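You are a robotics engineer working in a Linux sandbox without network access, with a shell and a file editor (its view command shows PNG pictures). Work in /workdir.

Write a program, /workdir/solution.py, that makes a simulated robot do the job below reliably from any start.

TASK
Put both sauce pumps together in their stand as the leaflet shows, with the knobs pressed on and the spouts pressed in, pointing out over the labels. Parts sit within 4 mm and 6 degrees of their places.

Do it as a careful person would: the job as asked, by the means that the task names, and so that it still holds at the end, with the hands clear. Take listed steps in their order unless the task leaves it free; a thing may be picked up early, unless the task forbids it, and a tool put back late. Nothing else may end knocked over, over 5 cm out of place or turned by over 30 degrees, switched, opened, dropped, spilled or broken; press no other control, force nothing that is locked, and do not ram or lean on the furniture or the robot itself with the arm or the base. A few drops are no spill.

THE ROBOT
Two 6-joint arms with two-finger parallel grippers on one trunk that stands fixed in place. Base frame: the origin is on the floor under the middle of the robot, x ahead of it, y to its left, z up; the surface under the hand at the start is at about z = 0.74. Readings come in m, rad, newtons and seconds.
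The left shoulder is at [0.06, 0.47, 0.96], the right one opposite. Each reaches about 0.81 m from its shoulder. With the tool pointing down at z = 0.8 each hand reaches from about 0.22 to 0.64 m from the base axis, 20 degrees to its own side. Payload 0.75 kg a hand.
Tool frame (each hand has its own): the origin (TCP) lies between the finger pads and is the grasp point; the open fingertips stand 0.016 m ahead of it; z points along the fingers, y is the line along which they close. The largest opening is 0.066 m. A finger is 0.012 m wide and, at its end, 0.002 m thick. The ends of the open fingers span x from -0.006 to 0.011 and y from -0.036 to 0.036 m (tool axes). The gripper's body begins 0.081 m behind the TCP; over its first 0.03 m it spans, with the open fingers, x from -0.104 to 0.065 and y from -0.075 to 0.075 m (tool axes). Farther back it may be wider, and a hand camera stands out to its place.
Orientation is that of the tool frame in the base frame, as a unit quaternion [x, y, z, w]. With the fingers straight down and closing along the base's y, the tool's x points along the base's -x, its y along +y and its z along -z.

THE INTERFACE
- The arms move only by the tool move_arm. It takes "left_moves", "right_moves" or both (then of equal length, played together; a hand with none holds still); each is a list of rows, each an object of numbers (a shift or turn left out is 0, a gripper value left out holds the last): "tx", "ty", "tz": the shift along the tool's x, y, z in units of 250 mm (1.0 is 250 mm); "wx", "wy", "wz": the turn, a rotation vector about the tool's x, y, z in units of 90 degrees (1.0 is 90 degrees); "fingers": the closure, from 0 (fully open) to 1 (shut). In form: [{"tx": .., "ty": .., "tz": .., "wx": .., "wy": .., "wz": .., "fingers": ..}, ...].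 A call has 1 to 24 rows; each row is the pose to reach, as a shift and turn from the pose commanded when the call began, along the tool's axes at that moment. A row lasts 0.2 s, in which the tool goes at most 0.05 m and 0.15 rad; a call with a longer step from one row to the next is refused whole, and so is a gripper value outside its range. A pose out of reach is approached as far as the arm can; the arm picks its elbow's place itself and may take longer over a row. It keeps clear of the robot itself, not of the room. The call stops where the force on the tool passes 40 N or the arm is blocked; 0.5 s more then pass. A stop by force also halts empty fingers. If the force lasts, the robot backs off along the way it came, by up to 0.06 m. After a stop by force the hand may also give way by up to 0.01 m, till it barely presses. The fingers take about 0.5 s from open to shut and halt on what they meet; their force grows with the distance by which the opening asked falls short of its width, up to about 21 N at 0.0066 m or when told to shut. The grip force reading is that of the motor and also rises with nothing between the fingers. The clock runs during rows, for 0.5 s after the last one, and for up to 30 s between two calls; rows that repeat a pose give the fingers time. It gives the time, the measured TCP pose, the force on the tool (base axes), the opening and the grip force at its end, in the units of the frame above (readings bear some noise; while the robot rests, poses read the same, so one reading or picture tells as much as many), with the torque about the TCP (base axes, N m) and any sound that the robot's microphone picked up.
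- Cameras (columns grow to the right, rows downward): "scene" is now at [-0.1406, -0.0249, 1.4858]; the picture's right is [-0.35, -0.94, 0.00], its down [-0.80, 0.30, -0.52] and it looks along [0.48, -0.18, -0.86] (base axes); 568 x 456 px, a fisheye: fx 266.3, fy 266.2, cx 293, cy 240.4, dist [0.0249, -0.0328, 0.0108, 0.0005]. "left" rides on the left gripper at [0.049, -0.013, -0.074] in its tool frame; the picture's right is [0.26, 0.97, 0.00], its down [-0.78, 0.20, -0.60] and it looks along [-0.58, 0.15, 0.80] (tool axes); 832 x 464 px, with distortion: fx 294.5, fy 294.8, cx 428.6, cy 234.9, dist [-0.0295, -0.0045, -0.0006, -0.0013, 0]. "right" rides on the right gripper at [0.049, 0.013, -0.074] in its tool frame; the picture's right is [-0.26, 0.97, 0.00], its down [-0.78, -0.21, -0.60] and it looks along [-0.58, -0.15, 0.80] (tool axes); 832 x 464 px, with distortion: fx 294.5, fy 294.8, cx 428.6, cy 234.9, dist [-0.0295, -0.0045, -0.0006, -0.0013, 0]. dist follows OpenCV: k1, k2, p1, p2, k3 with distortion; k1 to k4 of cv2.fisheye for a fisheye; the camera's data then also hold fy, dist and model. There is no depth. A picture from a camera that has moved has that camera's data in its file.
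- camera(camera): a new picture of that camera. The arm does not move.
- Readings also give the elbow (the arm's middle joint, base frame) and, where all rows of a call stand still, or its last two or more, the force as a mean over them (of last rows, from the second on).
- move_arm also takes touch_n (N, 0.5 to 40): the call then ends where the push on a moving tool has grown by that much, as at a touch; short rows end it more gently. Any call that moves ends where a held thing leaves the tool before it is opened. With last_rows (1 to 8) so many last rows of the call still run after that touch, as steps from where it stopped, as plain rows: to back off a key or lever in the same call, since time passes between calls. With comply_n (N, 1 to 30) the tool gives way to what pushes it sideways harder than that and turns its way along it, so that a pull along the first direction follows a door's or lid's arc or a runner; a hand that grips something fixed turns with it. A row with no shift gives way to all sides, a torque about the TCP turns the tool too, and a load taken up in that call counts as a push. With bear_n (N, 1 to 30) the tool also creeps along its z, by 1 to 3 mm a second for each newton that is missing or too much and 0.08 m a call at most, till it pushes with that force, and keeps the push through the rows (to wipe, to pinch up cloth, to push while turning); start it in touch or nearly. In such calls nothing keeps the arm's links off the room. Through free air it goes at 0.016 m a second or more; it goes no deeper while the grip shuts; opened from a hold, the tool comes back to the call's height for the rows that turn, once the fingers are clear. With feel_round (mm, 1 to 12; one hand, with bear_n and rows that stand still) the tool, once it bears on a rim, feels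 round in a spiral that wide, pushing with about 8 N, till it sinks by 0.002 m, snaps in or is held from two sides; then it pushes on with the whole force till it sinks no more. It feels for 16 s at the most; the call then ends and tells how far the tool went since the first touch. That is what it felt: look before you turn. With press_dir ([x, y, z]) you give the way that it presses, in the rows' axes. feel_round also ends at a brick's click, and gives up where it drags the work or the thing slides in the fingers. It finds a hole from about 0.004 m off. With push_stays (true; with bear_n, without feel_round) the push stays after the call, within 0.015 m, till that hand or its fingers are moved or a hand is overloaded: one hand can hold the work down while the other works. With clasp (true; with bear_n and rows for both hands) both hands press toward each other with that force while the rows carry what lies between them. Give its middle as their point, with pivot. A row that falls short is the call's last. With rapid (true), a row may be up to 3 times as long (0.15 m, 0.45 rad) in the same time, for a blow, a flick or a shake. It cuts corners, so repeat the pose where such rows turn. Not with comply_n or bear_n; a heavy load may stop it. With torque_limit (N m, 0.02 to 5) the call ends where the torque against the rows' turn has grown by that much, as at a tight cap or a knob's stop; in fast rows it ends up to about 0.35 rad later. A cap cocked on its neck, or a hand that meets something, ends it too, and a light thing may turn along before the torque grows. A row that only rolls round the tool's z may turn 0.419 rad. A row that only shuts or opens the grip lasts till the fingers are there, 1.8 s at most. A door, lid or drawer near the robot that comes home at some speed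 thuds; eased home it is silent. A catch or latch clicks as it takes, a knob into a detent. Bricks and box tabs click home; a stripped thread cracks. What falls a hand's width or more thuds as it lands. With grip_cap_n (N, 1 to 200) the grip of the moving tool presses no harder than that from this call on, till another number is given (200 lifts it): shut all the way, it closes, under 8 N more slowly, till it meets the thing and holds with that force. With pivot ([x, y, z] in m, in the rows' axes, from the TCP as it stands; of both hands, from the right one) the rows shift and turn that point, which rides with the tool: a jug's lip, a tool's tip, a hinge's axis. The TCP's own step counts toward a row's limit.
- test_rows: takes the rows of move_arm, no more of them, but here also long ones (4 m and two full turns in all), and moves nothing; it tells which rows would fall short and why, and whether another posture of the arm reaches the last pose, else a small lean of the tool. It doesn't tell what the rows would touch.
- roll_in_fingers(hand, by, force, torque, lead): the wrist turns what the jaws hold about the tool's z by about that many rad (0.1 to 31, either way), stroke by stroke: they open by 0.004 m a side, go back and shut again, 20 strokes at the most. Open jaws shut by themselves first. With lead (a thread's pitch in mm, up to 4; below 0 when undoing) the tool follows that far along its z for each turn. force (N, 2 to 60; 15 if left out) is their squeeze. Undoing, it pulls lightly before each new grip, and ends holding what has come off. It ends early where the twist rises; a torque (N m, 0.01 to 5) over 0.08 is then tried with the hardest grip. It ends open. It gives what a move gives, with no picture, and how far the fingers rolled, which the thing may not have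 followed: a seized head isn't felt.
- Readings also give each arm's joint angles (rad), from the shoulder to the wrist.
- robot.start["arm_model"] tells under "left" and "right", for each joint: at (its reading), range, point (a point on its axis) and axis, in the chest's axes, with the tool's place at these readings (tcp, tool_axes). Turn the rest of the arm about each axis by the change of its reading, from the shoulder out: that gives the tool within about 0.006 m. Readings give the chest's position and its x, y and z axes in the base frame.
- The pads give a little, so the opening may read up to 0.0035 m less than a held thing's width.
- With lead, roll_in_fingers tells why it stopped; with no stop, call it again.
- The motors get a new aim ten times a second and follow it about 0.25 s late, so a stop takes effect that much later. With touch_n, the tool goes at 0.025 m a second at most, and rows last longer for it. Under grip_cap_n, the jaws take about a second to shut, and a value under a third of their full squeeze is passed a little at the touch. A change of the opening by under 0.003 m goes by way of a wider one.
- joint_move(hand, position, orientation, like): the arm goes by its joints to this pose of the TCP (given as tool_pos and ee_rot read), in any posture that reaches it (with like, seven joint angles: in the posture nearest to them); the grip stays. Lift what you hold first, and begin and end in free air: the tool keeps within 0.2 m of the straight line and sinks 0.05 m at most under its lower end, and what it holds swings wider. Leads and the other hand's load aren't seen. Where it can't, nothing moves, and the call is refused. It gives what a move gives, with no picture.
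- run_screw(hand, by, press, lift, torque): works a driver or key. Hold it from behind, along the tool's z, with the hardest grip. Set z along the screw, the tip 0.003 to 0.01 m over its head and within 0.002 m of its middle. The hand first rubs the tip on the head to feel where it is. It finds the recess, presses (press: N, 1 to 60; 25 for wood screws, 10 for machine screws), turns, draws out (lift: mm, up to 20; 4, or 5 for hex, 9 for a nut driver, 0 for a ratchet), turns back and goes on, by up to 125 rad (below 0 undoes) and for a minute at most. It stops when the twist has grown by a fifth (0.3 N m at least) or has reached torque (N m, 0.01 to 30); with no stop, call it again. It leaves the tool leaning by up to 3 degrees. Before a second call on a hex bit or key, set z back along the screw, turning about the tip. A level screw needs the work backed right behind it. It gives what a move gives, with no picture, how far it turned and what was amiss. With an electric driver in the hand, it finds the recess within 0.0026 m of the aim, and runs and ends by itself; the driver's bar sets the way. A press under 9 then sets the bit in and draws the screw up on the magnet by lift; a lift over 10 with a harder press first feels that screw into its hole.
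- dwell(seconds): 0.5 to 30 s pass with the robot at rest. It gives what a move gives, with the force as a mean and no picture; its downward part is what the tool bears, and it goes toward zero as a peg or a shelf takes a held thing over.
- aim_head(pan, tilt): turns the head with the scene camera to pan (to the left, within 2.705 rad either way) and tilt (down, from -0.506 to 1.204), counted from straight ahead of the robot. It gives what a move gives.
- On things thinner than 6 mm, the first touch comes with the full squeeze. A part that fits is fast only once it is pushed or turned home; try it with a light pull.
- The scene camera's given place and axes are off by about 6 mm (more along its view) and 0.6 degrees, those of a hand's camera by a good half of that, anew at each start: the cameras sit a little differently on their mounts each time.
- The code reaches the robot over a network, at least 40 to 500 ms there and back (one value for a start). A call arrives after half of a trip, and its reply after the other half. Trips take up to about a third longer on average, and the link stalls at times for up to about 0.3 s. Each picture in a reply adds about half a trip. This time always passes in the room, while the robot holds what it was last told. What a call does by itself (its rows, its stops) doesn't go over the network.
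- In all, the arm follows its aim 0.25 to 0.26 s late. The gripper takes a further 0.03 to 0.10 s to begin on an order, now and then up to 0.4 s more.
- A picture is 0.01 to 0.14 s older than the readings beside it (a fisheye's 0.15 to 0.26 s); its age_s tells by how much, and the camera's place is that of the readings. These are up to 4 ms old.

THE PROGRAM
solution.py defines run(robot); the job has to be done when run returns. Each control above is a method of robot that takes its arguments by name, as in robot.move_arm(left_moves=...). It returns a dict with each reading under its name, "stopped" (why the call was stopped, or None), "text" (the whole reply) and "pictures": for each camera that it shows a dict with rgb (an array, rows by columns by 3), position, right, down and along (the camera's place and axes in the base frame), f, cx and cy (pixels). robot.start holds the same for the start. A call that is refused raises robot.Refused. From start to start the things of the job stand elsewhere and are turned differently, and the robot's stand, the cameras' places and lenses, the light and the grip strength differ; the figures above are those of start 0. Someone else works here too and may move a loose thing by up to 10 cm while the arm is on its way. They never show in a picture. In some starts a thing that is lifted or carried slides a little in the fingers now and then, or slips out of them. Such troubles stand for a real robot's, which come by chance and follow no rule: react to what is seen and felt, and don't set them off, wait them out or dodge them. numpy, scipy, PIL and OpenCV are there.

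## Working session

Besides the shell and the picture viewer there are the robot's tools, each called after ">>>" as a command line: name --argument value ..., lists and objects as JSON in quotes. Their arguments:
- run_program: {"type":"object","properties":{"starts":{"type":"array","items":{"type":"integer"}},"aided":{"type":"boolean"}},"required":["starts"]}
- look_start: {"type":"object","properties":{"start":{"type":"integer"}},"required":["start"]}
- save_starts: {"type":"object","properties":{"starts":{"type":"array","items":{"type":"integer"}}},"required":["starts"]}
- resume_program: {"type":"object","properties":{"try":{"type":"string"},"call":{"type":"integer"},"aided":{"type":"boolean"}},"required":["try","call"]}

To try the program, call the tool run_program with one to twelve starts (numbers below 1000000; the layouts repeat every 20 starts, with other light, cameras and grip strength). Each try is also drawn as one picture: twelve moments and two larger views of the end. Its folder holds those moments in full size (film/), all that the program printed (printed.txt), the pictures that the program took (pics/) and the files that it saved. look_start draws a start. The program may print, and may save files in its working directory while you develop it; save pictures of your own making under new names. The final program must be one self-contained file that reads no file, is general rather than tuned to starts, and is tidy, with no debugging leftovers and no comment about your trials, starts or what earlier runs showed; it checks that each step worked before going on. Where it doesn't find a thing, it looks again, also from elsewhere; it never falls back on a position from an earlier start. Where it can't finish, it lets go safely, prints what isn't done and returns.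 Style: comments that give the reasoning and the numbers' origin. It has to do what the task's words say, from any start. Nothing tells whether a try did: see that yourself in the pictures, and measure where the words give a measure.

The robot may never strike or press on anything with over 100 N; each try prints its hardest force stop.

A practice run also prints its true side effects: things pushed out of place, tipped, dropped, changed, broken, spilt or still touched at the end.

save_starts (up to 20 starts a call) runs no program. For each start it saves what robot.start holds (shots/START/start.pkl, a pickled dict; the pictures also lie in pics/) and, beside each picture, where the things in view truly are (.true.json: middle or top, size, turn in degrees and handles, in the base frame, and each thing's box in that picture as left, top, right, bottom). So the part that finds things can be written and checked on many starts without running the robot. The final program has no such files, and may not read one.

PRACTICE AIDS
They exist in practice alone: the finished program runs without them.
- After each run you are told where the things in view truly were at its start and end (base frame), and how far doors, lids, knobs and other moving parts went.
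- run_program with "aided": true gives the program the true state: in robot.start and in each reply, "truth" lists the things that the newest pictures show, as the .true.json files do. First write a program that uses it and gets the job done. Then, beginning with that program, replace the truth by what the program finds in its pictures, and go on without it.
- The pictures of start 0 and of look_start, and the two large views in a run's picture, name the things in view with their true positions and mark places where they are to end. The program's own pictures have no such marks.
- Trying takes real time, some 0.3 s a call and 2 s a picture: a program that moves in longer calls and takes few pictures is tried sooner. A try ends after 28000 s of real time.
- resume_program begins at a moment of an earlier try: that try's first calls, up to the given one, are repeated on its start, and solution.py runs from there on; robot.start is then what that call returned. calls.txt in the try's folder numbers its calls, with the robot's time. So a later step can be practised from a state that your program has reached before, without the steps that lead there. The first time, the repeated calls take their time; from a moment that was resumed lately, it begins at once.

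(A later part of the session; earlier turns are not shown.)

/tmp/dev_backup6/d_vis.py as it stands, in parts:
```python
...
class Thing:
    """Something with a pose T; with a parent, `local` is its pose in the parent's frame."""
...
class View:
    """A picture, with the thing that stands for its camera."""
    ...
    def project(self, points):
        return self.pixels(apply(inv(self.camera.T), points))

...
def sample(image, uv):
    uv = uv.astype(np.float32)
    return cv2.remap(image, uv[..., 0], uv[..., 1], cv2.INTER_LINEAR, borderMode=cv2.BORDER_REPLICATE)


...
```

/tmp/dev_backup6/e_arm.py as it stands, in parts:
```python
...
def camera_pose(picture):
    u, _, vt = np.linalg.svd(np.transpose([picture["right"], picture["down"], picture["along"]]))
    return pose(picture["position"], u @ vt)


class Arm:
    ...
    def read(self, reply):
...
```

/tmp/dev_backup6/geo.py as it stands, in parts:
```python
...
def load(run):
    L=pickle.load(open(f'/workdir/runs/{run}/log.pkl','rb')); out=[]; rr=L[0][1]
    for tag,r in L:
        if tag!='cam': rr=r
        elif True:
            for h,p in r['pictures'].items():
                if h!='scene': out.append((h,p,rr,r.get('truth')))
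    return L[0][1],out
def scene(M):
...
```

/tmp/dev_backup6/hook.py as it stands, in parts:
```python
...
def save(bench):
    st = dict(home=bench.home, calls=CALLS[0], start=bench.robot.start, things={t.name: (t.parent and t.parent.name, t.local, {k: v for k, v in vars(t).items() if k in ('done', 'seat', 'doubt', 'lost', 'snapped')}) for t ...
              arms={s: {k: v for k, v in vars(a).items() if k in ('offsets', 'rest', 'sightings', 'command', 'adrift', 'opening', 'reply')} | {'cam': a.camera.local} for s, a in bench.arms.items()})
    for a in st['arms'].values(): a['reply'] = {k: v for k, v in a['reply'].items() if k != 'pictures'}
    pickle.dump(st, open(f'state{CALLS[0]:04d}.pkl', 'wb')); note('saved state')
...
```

>>> run_program --starts '[104,107,113,118]'

```text
start 104: the program ran to its end; ended at 1089 s after 590 calls; force stops 0; side effects: none; picture: runs/026_start104/film.png
truly, at the start (base frame, m): pump stand middle [0.571, -0.053, 0.765], turned -119.0 degrees; red jar middle [0.66, 0.3, 0.791], turned -90.0 degrees; pump barrel middle [0.685, 0.225, 0.788], turned -90.0 degrees; valve ball middle [0.465, 0.15, 0.762], turned -90.0 degrees; pump spring middle [0.54, 0.15, 0.762], turned -90.0 degrees; red piston middle [0.629, -0.264, 0.784], turned -92.0 degrees; pump lid middle [0.515, 0.3, 0.756], turned -90.0 degrees; yellow jar middle [0.608, -0.413, 0.791], turned -92.0 degrees; pump barrel middle [0.636, -0.339, 0.788], turned -92.0 degrees; valve ball middle [0.419, -0.256, 0.762], turned -92.0 degrees; pump spring middle [0.494, -0.259, 0.762], turned -92.0 degrees; yellow piston middle [0.675, 0.15, 0.784], turned -90.0 degrees; pump lid middle [0.464, -0.408, 0.756], turned -92.0 degrees; pump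 spout middle [0.579, 0.218, 0.77], turned -90.0 degrees; red knob middle [0.426, -0.325, 0.756], turned -92.0 degrees; pump spout middle [0.53, -0.328, 0.77], turned -92.0 degrees
truly, at the end (base frame, m): pump stand middle [0.559, -0.054, 0.765], turned -100.0 degrees; red jar middle [0.566, -0.005, 0.795], turned -100.0 degrees; red piston middle [0.565, -0.005, 0.85], turned -51.0 degrees; pump lid middle [0.565, -0.006, 0.848], turned -100.0 degrees; yellow jar middle [0.549, -0.102, 0.795], turned -100.0 degrees; yellow piston middle [0.548, -0.101, 0.85], turned -134.0 degrees; pump lid middle [0.549, -0.101, 0.848], turned -100.0 degrees; pump spout middle [0.514, 0.003, 0.873], turned -100.0 degrees; red knob middle [0.565, -0.005, 0.894], turned -6.0 degrees; pump spout middle [0.497, -0.092, 0.873], turned -99.0 degrees; yellow knob middle [0.548, -0.101, 0.894], turned -177.0 degrees; sauce pump set parts tray middle [0.526, -0.34, 0.762], turned -92.0 degrees; sauce pump set parts tray middle [0.575, 0.229, 0.762], turned -90.0 degrees
Both pumps are together.

start 107: the program ran to its end; ended at 925 s after 582 calls; force stops 0; side effects: none; picture: runs/026_start107/film.png
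truly, at the start (base frame, m): pump stand middle [0.6, -0.038, 0.765], turned -91.0 degrees; red jar middle [0.657, 0.316, 0.791], turned -91.0 degrees; pump barrel middle [0.681, 0.24, 0.788], turned -91.0 degrees; valve ball middle [0.459, 0.169, 0.762], turned -91.0 degrees; pump spring middle [0.534, 0.168, 0.762], turned -91.0 degrees; red piston middle [0.661, -0.245, 0.784], turned -91.0 degrees; pump lid middle [0.512, 0.318, 0.756], turned -91.0 degrees; yellow jar middle [0.643, -0.395, 0.791], turned -91.0 degrees; pump barrel middle [0.67, -0.32, 0.788], turned -91.0 degrees; valve ball middle [0.451, -0.242, 0.762], turned -91.0 degrees; pump spring middle [0.526, -0.243, 0.762], turned -91.0 degrees; yellow piston middle [0.669, 0.165, 0.784], turned -91.0 degrees; pump lid middle [0.498, -0.393, 0.756], turned -91.0 degrees; pump spout middle [0.574, 0.235, 0.77], turned -91.0 degrees; red knob middle [0.46, -0.31, 0.756], turned -91.0 degrees; pump spout middle [0.563, -0.312, 0.77], turned -91.0 degrees
truly, at the end (base frame, m): pump stand middle [0.585, -0.038, 0.765], turned -91.0 degrees; red jar middle [0.584, 0.011, 0.795], turned -91.0 degrees; red piston middle [0.584, 0.011, 0.85], turned -43.0 degrees; pump lid middle [0.584, 0.011, 0.848], turned -91.0 degrees; yellow jar middle [0.583, -0.087, 0.795], turned -91.0 degrees; yellow piston middle [0.582, -0.086, 0.85], turned -124.0 degrees; pump lid middle [0.582, -0.086, 0.848], turned -91.0 degrees; pump spout middle [0.531, 0.011, 0.873], turned -91.0 degrees; red knob middle [0.584, 0.011, 0.894], turned -103.0 degrees; pump spout middle [0.53, -0.085, 0.873], turned -90.0 degrees; yellow knob middle [0.582, -0.086, 0.894], turned -79.0 degrees; sauce pump set parts tray middle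 [0.559, -0.324, 0.762], turned -91.0 degrees; sauce pump set parts tray middle [0.571, 0.247, 0.762], turned -91.0 degrees
Both pumps are together.

start 113: the program ran to its end; ended at 895 s after 562 calls; force stops 0; side effects: none; picture: runs/026_start113/film.png
truly, at the start (base frame, m): pump stand middle [0.606, -0.064, 0.765], turned -93.0 degrees; red jar middle [0.651, 0.294, 0.791], turned -90.0 degrees; pump barrel middle [0.676, 0.219, 0.788], turned -90.0 degrees; valve ball middle [0.455, 0.145, 0.762], turned -90.0 degrees; pump spring middle [0.53, 0.145, 0.762], turned -90.0 degrees; red piston middle [0.623, -0.251, 0.784], turned -85.0 degrees; pump lid middle [0.506, 0.295, 0.756], turned -90.0 degrees; yellow jar middle [0.622, -0.402, 0.791], turned -85.0 degrees; pump barrel middle [0.64, -0.325, 0.788], turned -85.0 degrees; valve ball middle [0.414, -0.271, 0.762], turned -85.0 degrees; pump spring middle [0.489, -0.264, 0.762], turned -85.0 degrees; yellow piston middle [0.665, 0.144, 0.784], turned -90.0 degrees; pump lid middle [0.478, -0.415, 0.756], turned -85.0 degrees; pump spout middle [0.569, 0.213, 0.77], turned -90.0 degrees; red knob middle [0.43, -0.338, 0.756], turned -85.0 degrees; pump spout middle [0.534, -0.328, 0.77], turned -85.0 degrees
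truly, at the end (base frame, m): pump stand middle [0.596, -0.065, 0.765], turned -90.0 degrees; red jar middle [0.595, -0.016, 0.795], turned -90.0 degrees; red piston middle [0.594, -0.016, 0.85], turned -54.0 degrees; pump lid middle [0.594, -0.016, 0.848], turned -90.0 degrees; yellow jar middle [0.595, -0.114, 0.795], turned -90.0 degrees; yellow piston middle [0.594, -0.113, 0.85], turned -124.0 degrees; pump lid middle [0.594, -0.113, 0.848], turned -90.0 degrees; pump spout middle [0.542, -0.016, 0.873], turned -90.0 degrees; red knob middle [0.594, -0.016, 0.894], turned -116.0 degrees; pump spout middle [0.542, -0.113, 0.873], turned -90.0 degrees; yellow knob middle [0.594, -0.113, 0.894], turned -65.0 degrees; sauce pump set parts tray middle [0.531, -0.34, 0.762], turned -85.0 degrees; sauce pump set parts tray middle [0.566, 0.225, 0.762], turned -90.0 degrees
Both pumps are together.

start 118: the program ran to its end; ended at 984 s after 607 calls; force stops 0; side effects: none; picture: runs/026_start118/film.png
truly, at the start (base frame, m): pump stand middle [0.597, -0.048, 0.765], turned -112.0 degrees; red jar middle [0.66, 0.3, 0.791], turned -90.0 degrees; pump barrel middle [0.685, 0.225, 0.788], turned -90.0 degrees; valve ball middle [0.465, 0.15, 0.762], turned -90.0 degrees; pump spring middle [0.54, 0.15, 0.762], turned -90.0 degrees; red piston middle [0.647, -0.241, 0.784], turned -90.0 degrees; pump lid middle [0.515, 0.3, 0.756], turned -90.0 degrees; yellow jar middle [0.633, -0.391, 0.791], turned -90.0 degrees; pump barrel middle [0.658, -0.316, 0.788], turned -90.0 degrees; valve ball middle [0.437, -0.243, 0.762], turned -90.0 degrees; pump spring middle [0.512, -0.242, 0.762], turned -90.0 degrees; yellow piston middle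 [0.675, 0.15, 0.784], turned -90.0 degrees; pump lid middle [0.488, -0.392, 0.756], turned -90.0 degrees; pump spout middle [0.579, 0.218, 0.77], turned -90.0 degrees; red knob middle [0.448, -0.311, 0.756], turned -90.0 degrees; pump spout middle [0.552, -0.31, 0.77], turned -90.0 degrees
truly, at the end (base frame, m): pump stand middle [0.588, -0.047, 0.765], turned -93.0 degrees; red jar middle [0.589, 0.002, 0.795], turned -93.0 degrees; red piston middle [0.589, 0.002, 0.85], turned -44.0 degrees; pump lid middle [0.589, 0.001, 0.848], turned -93.0 degrees; yellow jar middle [0.584, -0.096, 0.795], turned -93.0 degrees; yellow piston middle [0.583, -0.095, 0.85], turned -126.0 degrees; pump lid middle [0.584, -0.095, 0.848], turned -93.0 degrees; pump spout middle [0.537, 0.004, 0.873], turned -93.0 degrees; red knob middle [0.589, 0.002, 0.894], turned -104.0 degrees; pump spout middle [0.531, -0.092, 0.873], turned -93.0 degrees; yellow knob middle [0.583, -0.095, 0.894], turned -66.0 degrees; sauce pump set parts tray middle [0.548, -0.322, 0.762], turned -90.0 degrees; sauce pump set parts tray middle [0.575, 0.23, 0.762], turned -90.0 degrees
Both pumps are together.
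```

View /workdir/runs/026_start104/film.png

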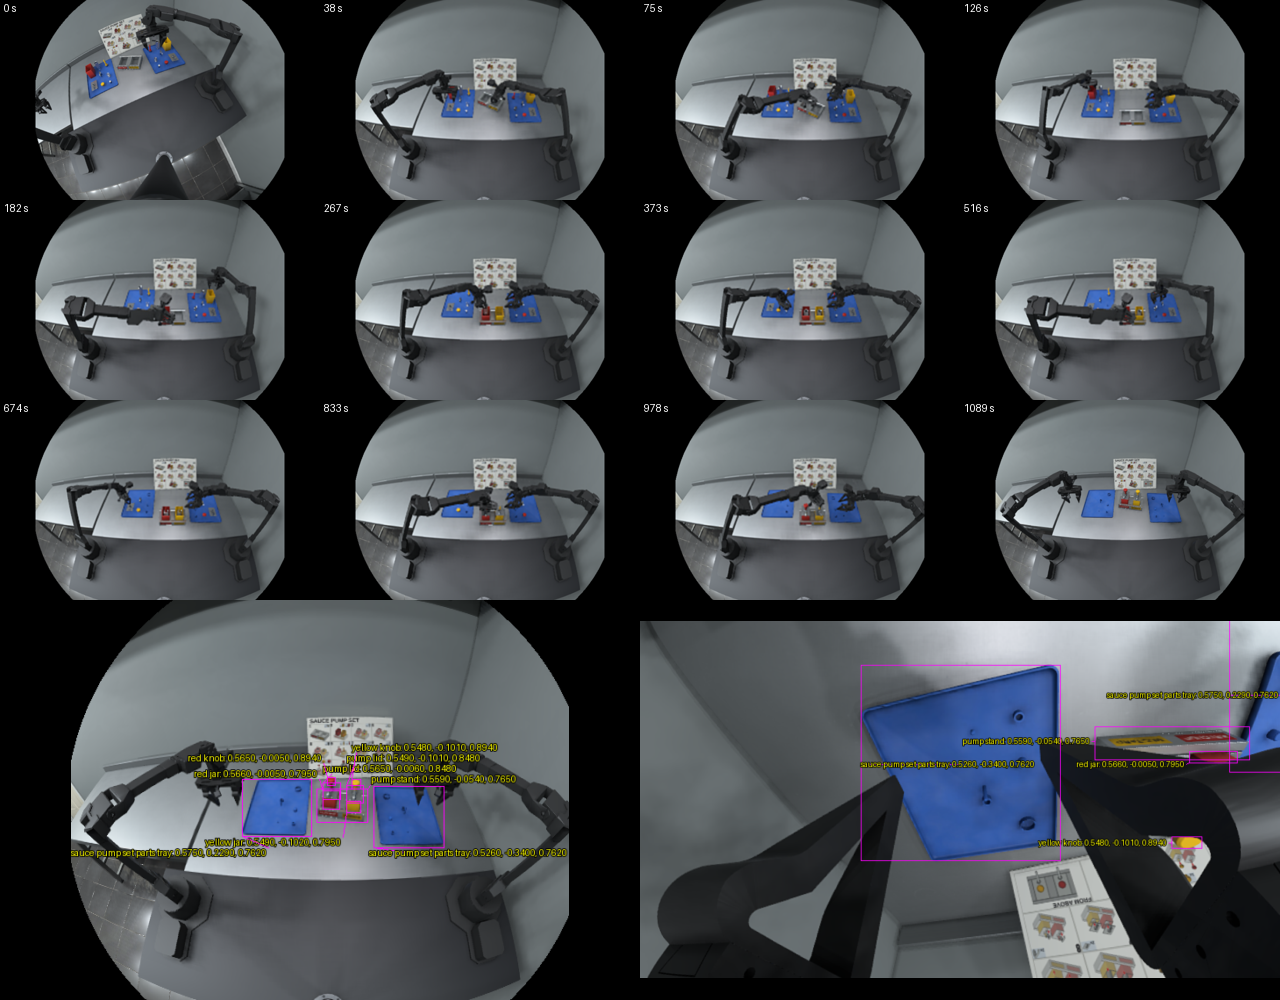

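```bash
cd /workdir; cp solution.py /tmp/solution_final_v1.py; cat /tmp/cov.py; cat /tmp/dry.py | head -40; df -h /workdir | tail -1
```

```text
exec(open('/tmp/dry.py').read().split("if __name__")[0])
exec(open('/workdir/dev/h_work.py').read())
def note(*a): pass
import collections
kinds=sys.argv[1].split(','); N=int(sys.argv[2]); rng=np.random.default_rng(int(sys.argv[3]) if len(sys.argv)>3 else 0)
BS={}
for kind in kinds:
  res=collections.Counter(); t0=time.time()
  for n in range(N):
    i=int(rng.integers(6)); side=('left','right')[rng.integers(2)]
    if i not in BS: BS[i]=bench(i); BS[i].nest={p:(p.parent,p.local) for p in BS[i].parts.values()}
    b=BS[i]; b.stand.T=work_place(b); part=b.parts[kind,side]; before=True
    for p in b.parts.values():
        if p is part: before=False
        p.parent,p.local=(p.base,p.seat) if before else b.nest[p]
    home=part.at.copy(); part.parent=None
    others=cKDTree(np.concatenate([apply(t.T,t.mesh.cloud) for t in b.fixtures() if t is not part]))
    while True:
        at=home+np.r_[rng.normal(0,.045,2),0]; fl=floor_under(b,at)
        if fl[2]<.742: continue
        att=part.facts.lies[:int(sys.argv[4]) if len(sys.argv)>4 else 9] or part.facts.stands; A=att[rng.integers(len(att))]
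        T=resting(part,fl,[turn(UP*rng.uniform(0,6.3))@A],360)[0]
        pts=apply(T,part.mesh.cloud); pts=pts[pts[:,2]>.7475]
        if others.query(pts)[0].min()>.0018: break
    part.local=T; chain=''
    for k in range(4):
        if plan_fitting(b,part): chain+='F'; break
        p=plan_standing(b,part)
        if p: chain+='S'; part.local=resting(part,floor_under(b,apply(p.goal,part.mesh.middle)),[np.eye(3)],360)[0]; continue
        p=plan_laying(b,part)
        if p: chain+='L'; part.local=shifted(p.goal,-UP*.0035); continue
        chain+='-'; break
    res[chain]+=1
    if chain[-1]!='F': print('  ',kind,i,side,chain,apply(inv(part.tray.T)@T,part.mesh.middle)*1000,'tilt %.0f axis az %.0f'%(tilt_of(T)/DEG,np.arctan2(T[1,2],T[0,2])/DEG),flush=True)
  print(kind,dict(res),'%.0fs each'%((time.time()-t0)/N),flush=True)
import pickle,time,json,glob,sys
for f in sorted(glob.glob('/workdir/dev/[a-g]_*.py')): exec(open(f).read())
np.set_printoptions(precision=2, suppress=True, linewidth=220)
class R: pass
def bench(i):
    r=R(); r.start=pickle.load(open(f'/workdir/shots/{i}/start.pkl','rb')); b=Bench(r)
    t={x['name']:x for x in json.load(open(f'/workdir/shots/{i}/pics/000_scene.true.json'))['things']}
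    for s,n in(('left','red jar'),('right','yellow jar')):
        J=pose((*t[n]['centre'][:2],0.744),yaw=(t[n]['yaw']+90)*DEG); b.trays[s].T=J@inv(b.parts['jar',s].local)
    b.stand.T=pose((*t['pump stand']['centre'][:2],0.74),yaw=(t['pump stand']['yaw']+90)*DEG)
    return b
def al(T): return 'az %4.0f lean %2.0f'%(np.arctan2(-T[0,1],T[1,1])/DEG,np.arccos(-T[2,2])/DEG)
if __name__=='__main__':
  for i in range(20):
    t0=time.time(); b=bench(i); t1=time.time(); c=plan_pull(b)
    print(i,b.stand.at,round(yaw_of(b.stand.T)/DEG),c and (c[0].side,al(c[1]),c[1][:3,3]*1000),'%.1f %.1f'%(t1-t0,time.time()-t1))
  for i in (0,5):
    b=bench(i); b.stand.T=pose((0.40,-0.04,0.74))
    for k,part in b.parts.items():
        t0=time.time()
        try:
            arm,hold,seat=plan_grasp(b,part)
            P=part.T@hold; L=shifted(part.base.T@seat@hold,UP*(part.facts.release-part.facts.seat[2])); room=Room(b,arm)
            print(part.name.ljust(28),arm.side,al(P),'%.2f %.1f'%(arm.ease(P),1000*room.clearance(P,min(OPEN,part.facts.width+0.014))),'->',al(L),'%.2f %.1f'%(arm.ease(L),1000*room.clearance(L,min(OPEN,part.facts.width+0.008))),'%.1fs'%(time.time()-t0))
        except Trouble as e: print(e); seat=part.seat
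        part.parent=part.base; part.local=seat
/dev/vda        252G   16G   66G  19% /
```

```bash
cd /workdir; export OMP_NUM_THREADS=1; cat /tmp/t_swivel.py; grep -l "swivel" runs/*/notes.txt | head; grep -h -A6 "swivel" runs/*/notes.txt | cut -c1-200 | head -30; ls runs/021_start2* -d; ls runs/024_start47 | grep -v "jpg\|look" | head -30
```

```text
def run(robot):
    bench = Bench(robot); restore(bench)
    for side, yaw in (('left', 14), ('right', -25)):
        part = bench.parts['spout', side]; seat = part.seat
        part.done = False; part.seat = seat @ pose(yaw=yaw * DEG); swivel(bench, part); part.seat = seat; part.local = seat
        look_over(bench, [part]); truth_now(bench); note([(t['name'], t['yaw']) for t in TRUTH[0] if 'spout' in t['name'] or 'lid' in t['name'] or 'stand' in t['name']])
        part.local = seat; part.done = True
    persist(bench, check_pumps)
    stand_down(bench)
runs/016_start4/notes.txt
runs/017_start4/notes.txt
runs/021_start22/notes.txt
runs/021_start23/notes.txt
runs/021_start25/notes.txt
runs/021_start27/notes.txt
    part.seat = seat @ pose(yaw=yaw * DEG); swivel(bench, part); part.seat = seat; part.local = seat
                                            ~~~~~~^^^^^^^^^^^^^
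  File "solution.py", line 1788, in swivel
    grasp(bench, arm, part, hold)
    ~~~~~^^^^^^^^^^^^^^^^^^^^^^^^
  File "solution.py", line 1626, in grasp
    bench.look([arm], part.at, [part], {part: part.doubt})
    ~~~~~~~~~~^^^^^^^^^^^^^^^^^^^^^^^^^^^^^^^^^^^^^^^^^^^^
  File "solution.py", line 1027, in look
--
[565 t=929 r=26] swivel left [  0.07   0.16   0.99   0.84   0.79 -13.08]
[573 t=940 r=56]     left hand                  [-1.69  1.7  -0.02  0.14 -0.22 -0.07] sd [0.34 0.52 0.36 0.08 0.09 0.08] [  0.77 884.9 ]
[573 t=940 r=56]     right hand                 [-0.52  0.35 -1.9   0.38  0.16 -0.07] sd [0.66 0.61 0.35 0.09 0.1  0.12] [  0.81 761.5 ]
[573 t=940 r=56]     spout of the red pump      [ 1.55 -0.31  0.07  0.06 -1.94  2.16] sd [0.46 0.74 0.41 1.36 0.94 1.62] [  0.58 112.05]
[573 t=940 r=56]     stand                      [-0.38  0.17 -0.   -0.   -0.   -0.51] sd [0.42 0.35 0.01 0.01 0.01 0.13] [  0.69 317.45]
[573 t=940 r=56]     needed stand [   0.78 1207.6 ] spout of the red pump [  0.58 112.05]
[573 t=940 r=59] hunt spout of the red pump 60 trials [0.73 0.75 0.68 0.47 0.59 0.4  0.49 0.52] [375.52   3.82 849.91] [ 0.99 13.88]
--
[579 t=959 r=85] swivel right [ 0.36 -0.02  0.17  1.17 -1.44 25.88]
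[587 t=970 r=113]     right hand                 [-0.41 -1.4   0.1  -0.14 -0.35  0.15] sd [0.3  0.39 0.32 0.07 0.09 0.07] [  0.77 903.65]
[587 t=970 r=113]     left hand                  [ 0.28 -1.25 -0.58  0.01 -0.08  0.28] sd [0.51 0.45 0.31 0.08 0.1  0.08] [  0.76 937.05]
[587 t=970 r=113]     spout of the yellow pump   [-0.01 -0.37  0.59  0.31 -0.42 -0.49] sd [0.6  0.64 0.39 1.22 1.17 1.69] [ 0.54 96.05]
[587 t=970 r=113]     stand                      [ 0.62  0.01  0.    0.   -0.    0.35] sd [0.34 0.28 0.01 0.01 0.01 0.11] [  0.67 516.7 ]
[587 t=970 r=113]     needed stand [   0.77 1421.8 ] spout of the yellow pump [ 0.54 96.05]
[587 t=970 r=116] hunt spout of the yellow pump 60 trials [0.73 0.75 0.73 0.53 0.72 0.65 0.46 0.48] [378.59 -97.42 849.55] [  1.48 -22.89]
--
[598 t=1004 r=169] swivel right [ 0.6   0.16  1.05  0.85 -0.2  13.6 ]
[606 t=1018 r=194]     right hand                 [-0.61  1.29 -0.49 -0.27 -0.27 -0.11] sd [0.59 0.46 0.4  0.07 0.1  0.1 ] [  0.77 782.8 ]
[606 t=1018 r=194]     left hand                  [-1.65  0.69  1.37  0.18 -0.32  0.18] sd [0.66 0.45 0.44 0.15 0.09 0.08] [  0.8  729.05]
[606 t=1018 r=194]     spout of the red pump      [ 0.31 -0.37  0.05  0.17 -0.28  0.85] sd [0.49 0.69 0.4  1.13 0.85 0.64] [ 0.73 81.5 ]
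runs/021_start22
runs/021_start23
runs/021_start24
runs/021_start25
runs/021_start26
runs/021_start27
runs/021_start28
runs/021_start29
calls.txt
film.png
log.pkl
notes.txt
printed.txt
solution.py
state0061.pkl
state0092.pkl
state0121.pkl
state0160.pkl
state0203.pkl
views0224.pkl
views0230.pkl
```

```bash
cd /workdir; grep -h "TROUBLE" runs/01[5-9]*/notes.txt runs/02[01]*/notes.txt | sed 's/\[[^]]*\]//; s/TROUBLE [0-9]*//; s/[0-9.]\+/N/g' | sort | uniq -c | sort -rn | head -30; for f in runs/01[0-9]*/notes.txt runs/02[01]*/notes.txt; do grep -H "left the" $f | cut -c1-160; done | head -30
```

```text
     12   no hand can turn the spout of the red pump
      6   the spring of the yellow pump does not enter the barrel of the yellow pump
      4   the stand is not at the work place
      3   the spring of the yellow pump is not where it was
      3   the jar of the red pump is not where it was
      2   the lid of the yellow pump is not where it was
      2   the jar of the yellow pump is not where it was
      2   the ball of the red pump does not enter the barrel of the red pump
      2   stopped in row N (right hand): the held thing left the tool; the commanded pose is now the measured one
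      1   the stand is not where it was
      1   the piston of the yellow pump does not enter the barrel of the yellow pump
      1   the lid of the yellow pump does not enter the jar of the yellow pump
      1   the knob of the yellow pump is not where it was
      1   the knob of the yellow pump does not enter the piston of the yellow pump
      1   the knob of the red pump does not enter the piston of the red pump
      1   the barrel of the yellow pump is not where it was
      1   the barrel of the red pump does not enter the jar of the red pump
      1   stopped in row N (left hand): the held thing left the tool; the commanded pose is now the measured one
runs/010_start1/notes.txt:[134 t=215 r=359] !!! stopped in row 8 (right hand): the held thing left the tool; the commanded pose is now the measured one
runs/010_start1/notes.txt:<run_path>.Trouble: stopped in row 8 (right hand): the held thing left the tool; the commanded pose is now the measured one
runs/011_start5/notes.txt:[108 t=185 r=328] !!! stopped in row 1 (left hand): the held thing left the tool; the commanded pose is now the measured one
runs/011_start5/notes.txt:<run_path>.Trouble: stopped in row 1 (left hand): the held thing left the tool; the commanded pose is now the measured one
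runs/018_start10/notes.txt:[47 t=108 r=245] !!! stopped in row 6 (left hand): the held thing left the tool; the commanded pose is now the measured one
runs/018_start15/notes.txt:[140 t=240 r=525] !!! stopped in row 1 (right hand): the held thing left the tool; the commanded pose is now the measured one
runs/018_start15/notes.txt:[140 t=240 r=525] TROUBLE 1 stopped in row 1 (right hand): the held thing left the tool; the commanded pose is now the measured one
runs/018_start15/notes.txt:<run_path>.Trouble: stopped in row 1 (right hand): the held thing left the tool; the commanded pose is now the measured one
runs/018_start15/notes.txt:[678 t=1086 r=2773] !!! stopped in row 6 (left hand): the held thing left the tool; the commanded pose is now the measured one
runs/018_start15/notes.txt:[679 t=1086 r=2775] !!! stopped in row 1 (left hand): the held thing left the tool; the commanded pose is now the measured one
runs/018_start15/notes.txt:[679 t=1086 r=2775] TROUBLE 1 stopped in row 1 (left hand): the held thing left the tool; the commanded pose is now the measured one
runs/018_start15/notes.txt:<run_path>.Trouble: stopped in row 1 (left hand): the held thing left the tool; the commanded pose is now the measured one
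runs/021_start23/notes.txt:[388 t=604 r=1097] !!! stopped in row 1 (right hand): the held thing left the tool; the commanded pose is now the measured one
runs/021_start23/notes.txt:[388 t=604 r=1097] TROUBLE 1 stopped in row 1 (right hand): the held thing left the tool; the commanded pose is now the measured one
runs/021_start23/notes.txt:<run_path>.Trouble: stopped in row 1 (right hand): the held thing left the tool; the commanded pose is now the measured one
```

```bash
cd /workdir; grep -H "swivel\|no hand can turn" runs/01[5-9]*/notes.txt runs/02[01]*/notes.txt | grep "\]" | cut -c6-150 | head -30; echo; grep -H "placed spout" runs/021*/notes.txt | sed 's/t=[0-9]* r=[0-9]*//; s/  */ /g' | cut -c10-130 | head -70
```

```text
017_start4/notes.txt:[565 t=929 r=26] swivel left [  0.07   0.16   0.99   0.84   0.79 -13.08]
017_start4/notes.txt:[579 t=959 r=85] swivel right [ 0.36 -0.02  0.17  1.17 -1.44 25.88]
017_start4/notes.txt:[598 t=1004 r=169] swivel right [ 0.6   0.16  1.05  0.85 -0.2  13.6 ]
017_start4/notes.txt:[616 t=1049 r=250] swivel right [  0.79   0.3    0.56   1.4   -1.52 -23.92]
021_start22/notes.txt:[558 t=993 r=2104] TROUBLE 0 no hand can turn the spout of the red pump
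021_start22/notes.txt:[562 t=1002 r=2136] TROUBLE 1 no hand can turn the spout of the red pump
021_start22/notes.txt:[566 t=1013 r=2167] TROUBLE 2 no hand can turn the spout of the red pump
021_start22/notes.txt:[570 t=1025 r=2191] TROUBLE 3 no hand can turn the spout of the red pump
021_start22/notes.txt:[574 t=1036 r=2215] TROUBLE 4 no hand can turn the spout of the red pump
021_start22/notes.txt:[578 t=1048 r=2238] TROUBLE 5 no hand can turn the spout of the red pump
021_start23/notes.txt:[571 t=915 r=1977] TROUBLE 0 no hand can turn the spout of the red pump
021_start23/notes.txt:[575 t=924 r=1999] TROUBLE 1 no hand can turn the spout of the red pump
021_start23/notes.txt:[579 t=935 r=2022] TROUBLE 2 no hand can turn the spout of the red pump
021_start23/notes.txt:[583 t=945 r=2046] TROUBLE 3 no hand can turn the spout of the red pump
021_start23/notes.txt:[587 t=955 r=2069] TROUBLE 4 no hand can turn the spout of the red pump
021_start23/notes.txt:[591 t=964 r=2091] TROUBLE 5 no hand can turn the spout of the red pump
021_start25/notes.txt:[572 t=981 r=2189] swivel right [ 0.42  0.44  1.52  0.87 -0.34  0.18]
021_start27/notes.txt:[572 t=1152 r=2354] swivel right [ 0.21  0.18  1.42  0.23 -0.5  -0.21]

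start22/notes.txt:[444 ] placed spout of the red pump [ 0. 0.09 1.41 0.51 2.69 -1.55]
start22/notes.txt:[472 ] placed spout of the yellow pump [ 0.72 -0.06 0.28 -0.27 -1.76 0.7 ]
start22/notes.txt:[558 ] placed spout of the red pump [ 0.39 -0.45 1.7 -0.66 1.42 37.75]
start22/notes.txt:[562 ] placed spout of the red pump [ 0.52 -0.87 1.37 -1.27 1.55 43.93]
start22/notes.txt:[566 ] placed spout of the red pump [ 0.48 -0.85 1.84 -1.99 1.7 38.21]
start22/notes.txt:[570 ] placed spout of the red pump [ 0.17 -0.82 1.87 -2.3 2.34 37.64]
start22/notes.txt:[574 ] placed spout of the red pump [ 0.39 -1.38 1.85 -2.83 2.11 32.9 ]
start22/notes.txt:[578 ] placed spout of the red pump [ 0.12 -1.78 1.55 -3.85 2.94 33.64]
start23/notes.txt:[462 ] placed spout of the red pump [ 0.1 0.01 0.64 -0.75 0.14 -0.82]
start23/notes.txt:[489 ] placed spout of the yellow pump [ 0.43 -0.07 0.84 -0.2 -0.84 -0.84]
start23/notes.txt:[571 ] placed spout of the red pump [ 0.32 0.53 -0.27 -1.04 0.2 78.65]
start23/notes.txt:[575 ] placed spout of the red pump [ 0.27 0.49 -0.93 -1.28 0.5 79.05]
start23/notes.txt:[579 ] placed spout of the red pump [ 0.06 0.64 -0.83 -1.31 0.63 79.23]
start23/notes.txt:[583 ] placed spout of the red pump [ 0.18 0.24 0.3 -0.33 -1.49 -151.42]
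start23/notes.txt:[587 ] placed spout of the red pump [ 0.21 0.48 0.44 -0.49 0.15 76.46]
start23/notes.txt:[591 ] placed spout of the red pump [ 0.21 0.4 0.33 -0.3 0.04 76.19]
start24/notes.txt:[457 ] placed spout of the red pump [ 0.31 0.39 0.59 0.52 -0.62 0.16]
start24/notes.txt:[484 ] placed spout of the yellow pump [ 0.65 0.09 0.3 0.01 -0.85 0.21]
start24/notes.txt:[566 ] placed spout of the red pump [ 0.21 0.14 0.41 0.4 -0.54 0.6 ]
start24/notes.txt:[570 ] placed spout of the yellow pump [ 0.3 -0.13 -0.08 0.1 -0.04 -0.72]
start25/notes.txt:[445 ] placed spout of the red pump [ 0.23 0.15 0.38 -0.25 -0.59 1.03]
start25/notes.txt:[475 ] placed spout of the yellow pump [ 0.29 0.01 0.91 0.32 -0.39 0.27]
start25/notes.txt:[560 ] placed spout of the red pump [ 0.34 -0.03 0.38 -0.62 -0.62 1.58]
start25/notes.txt:[564 ] placed spout of the yellow pump [ 0.06 -0.39 0.99 -0.13 0.13 -3.64]
start25/notes.txt:[580 ] placed spout of the yellow pump [ 0.62 -0.76 0.96 -0.21 -1.28 0.23]
start26/notes.txt:[467 ] placed spout of the red pump [ 0.1 0.39 1.05 0.05 -0.71 1.15]
start26/notes.txt:[494 ] placed spout of the yellow pump [ 0.42 -0.14 0.54 -0.58 1.18 0.23]
start26/notes.txt:[580 ] placed spout of the red pump [ 0.27 -0.03 0.91 0.27 -1.05 0.59]
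start26/notes.txt:[584 ] placed spout of the yellow pump [-0.29 0.4 0.75 0.04 0.95 -0.02]
start27/notes.txt:[444 ] placed spout of the red pump [ 0.17 0.31 0.59 0.04 -0.65 -0.41]
start27/notes.txt:[474 ] placed spout of the yellow pump [ 0.53 0.13 0.86 -0.3 -0.38 -0.01]
start27/notes.txt:[559 ] placed spout of the red pump [ 0.51 -0.39 0.44 -0.51 -0.68 -2.3 ]
start27/notes.txt:[563 ] placed spout of the yellow pump [ 0.03 -0.35 1.03 -0.33 0.18 -4.28]
start27/notes.txt:[580 ] placed spout of the yellow pump [ 0.45 -0.56 0.82 -1.19 -0.45 0.56]
start28/notes.txt:[433 ] placed spout of the red pump [ 0.28 0.2 0.58 -0.13 -0.35 0.35]
start28/notes.txt:[460 ] placed spout of the yellow pump [ 0.4 -0.03 0.66 -0.69 -0.24 0.84]
start28/notes.txt:[541 ] placed spout of the red pump [ 0.29 -0.07 0.03 0.56 -0.09 0.41]
start28/notes.txt:[545 ] placed spout of the yellow pump [ 0.29 0.45 1. -1.21 -0.58 0.03]
start29/notes.txt:[443 ] placed spout of the red pump [ 0.34 0.23 0.41 0.43 -0.55 0.11]
start29/notes.txt:[471 ] placed spout of the yellow pump [ 0.44 -0.2 0.35 -0.72 0.49 0.15]
start29/notes.txt:[553 ] placed spout of the red pump [ 0.31 -0.13 0.43 -0.14 -0.86 -0.77]
start29/notes.txt:[557 ] placed spout of the yellow pump [-0.13 0.44 0.72 -0.29 0.23 -0.25]
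start31/notes.txt:[447 ] placed spout of the red pump [ 0.29 -0.03 0.53 -0.31 -0.41 -0.01]
start31/notes.txt:[475 ] placed spout of the yellow pump [ 0.43 0.04 0.33 -0.46 -0.05 0.22]
start31/notes.txt:[553 ] placed spout of the red pump [ 0.22 -0.11 0.43 -0.88 -0.07 0.52]
start31/notes.txt:[557 ] placed spout of the yellow pump [-0.01 -0.28 0.54 -0.96 -0.2 1.17]
start32/notes.txt:[462 ] placed spout of the red pump [ 0.33 0.16 0.67 0.7 0.17 -0.83]
start32/notes.txt:[492 ] placed spout of the yellow pump [ 0.68 -0. 0.26 0.18 -0.97 -0.32]
start32/notes.txt:[572 ] placed spout of the red pump [ 0.15 0. 0.28 0.04 0.24 -1.73]
start32/notes.txt:[576 ] placed spout of the yellow pump [-0.06 0.04 0.06 -0.34 -0.19 -1.28]
start33/notes.txt:[478 ] placed spout of the red pump [ 0.32 0.05 0.47 0.04 -0.72 -0.62]
start33/notes.txt:[509 ] placed spout of the yellow pump [ 0.22 -0.02 0.35 -0.22 -0.08 0.12]
start33/notes.txt:[597 ] placed spout of the red pump [ 0.48 -0.38 0.18 -0.67 -0.48 -1.01]
start33/notes.txt:[601 ] placed spout of the yellow pump [ 0.2 -0.32 0.84 -0.76 0.18 -2.55]
start34/notes.txt:[445 ] placed spout of the red pump [ 0.22 0.16 0.54 0.17 -0.45 0.59]
start34/notes.txt:[473 ] placed spout of the yellow pump [ 0.55 -0.14 0.21 -0.32 -1.08 -0.63]
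start34/notes.txt:[553 ] placed spout of the red pump [ 0.05 -0.04 -0.16 0.76 0.76 -0.29]
start34/notes.txt:[557 ] placed spout of the yellow pump [ 0.09 -0.19 0.06 -0.41 -0.33 -1.64]
```

```bash
cd /workdir; export OMP_NUM_THREADS=1; cat > /tmp/top.py <<'EOF'
exec(open('/tmp/dry.py').read().split("if __name__")[0])
from PIL import Image
outs=[]
for run in ('026_start104','026_start113'):
    f=sorted(glob.glob(f'/workdir/runs/{run}/pics/*scene.png'))[-1]; p=json.load(open(f[:-4]+'.json')); p['rgb']=np.array(Image.open(f).convert('RGB'))
    v=View(p,Thing('c',None,camera_pose(p)))
    xs=np.arange(0.95,0.05,-0.002); ys=np.arange(0.6,-0.6,-0.002)
    P=np.stack([*np.meshgrid(xs,ys,indexing='ij'),np.full((len(xs),len(ys)),.74)],-1)
    im=sample(p['rgb'],v.project(P)).copy()
    for x in np.arange(.1,.9,.1): cv2.putText(im,'%.1f'%x,(0,int((.95-x)/.002)),0,.4,(255,0,0)); im[int((.95-x)/.002),::6]=(255,0,0)
    outs.append(im)
Image.fromarray(np.hstack(outs)).save('/tmp/top.png')
EOF
python /tmp/top.py
```

```text
(no output)
```

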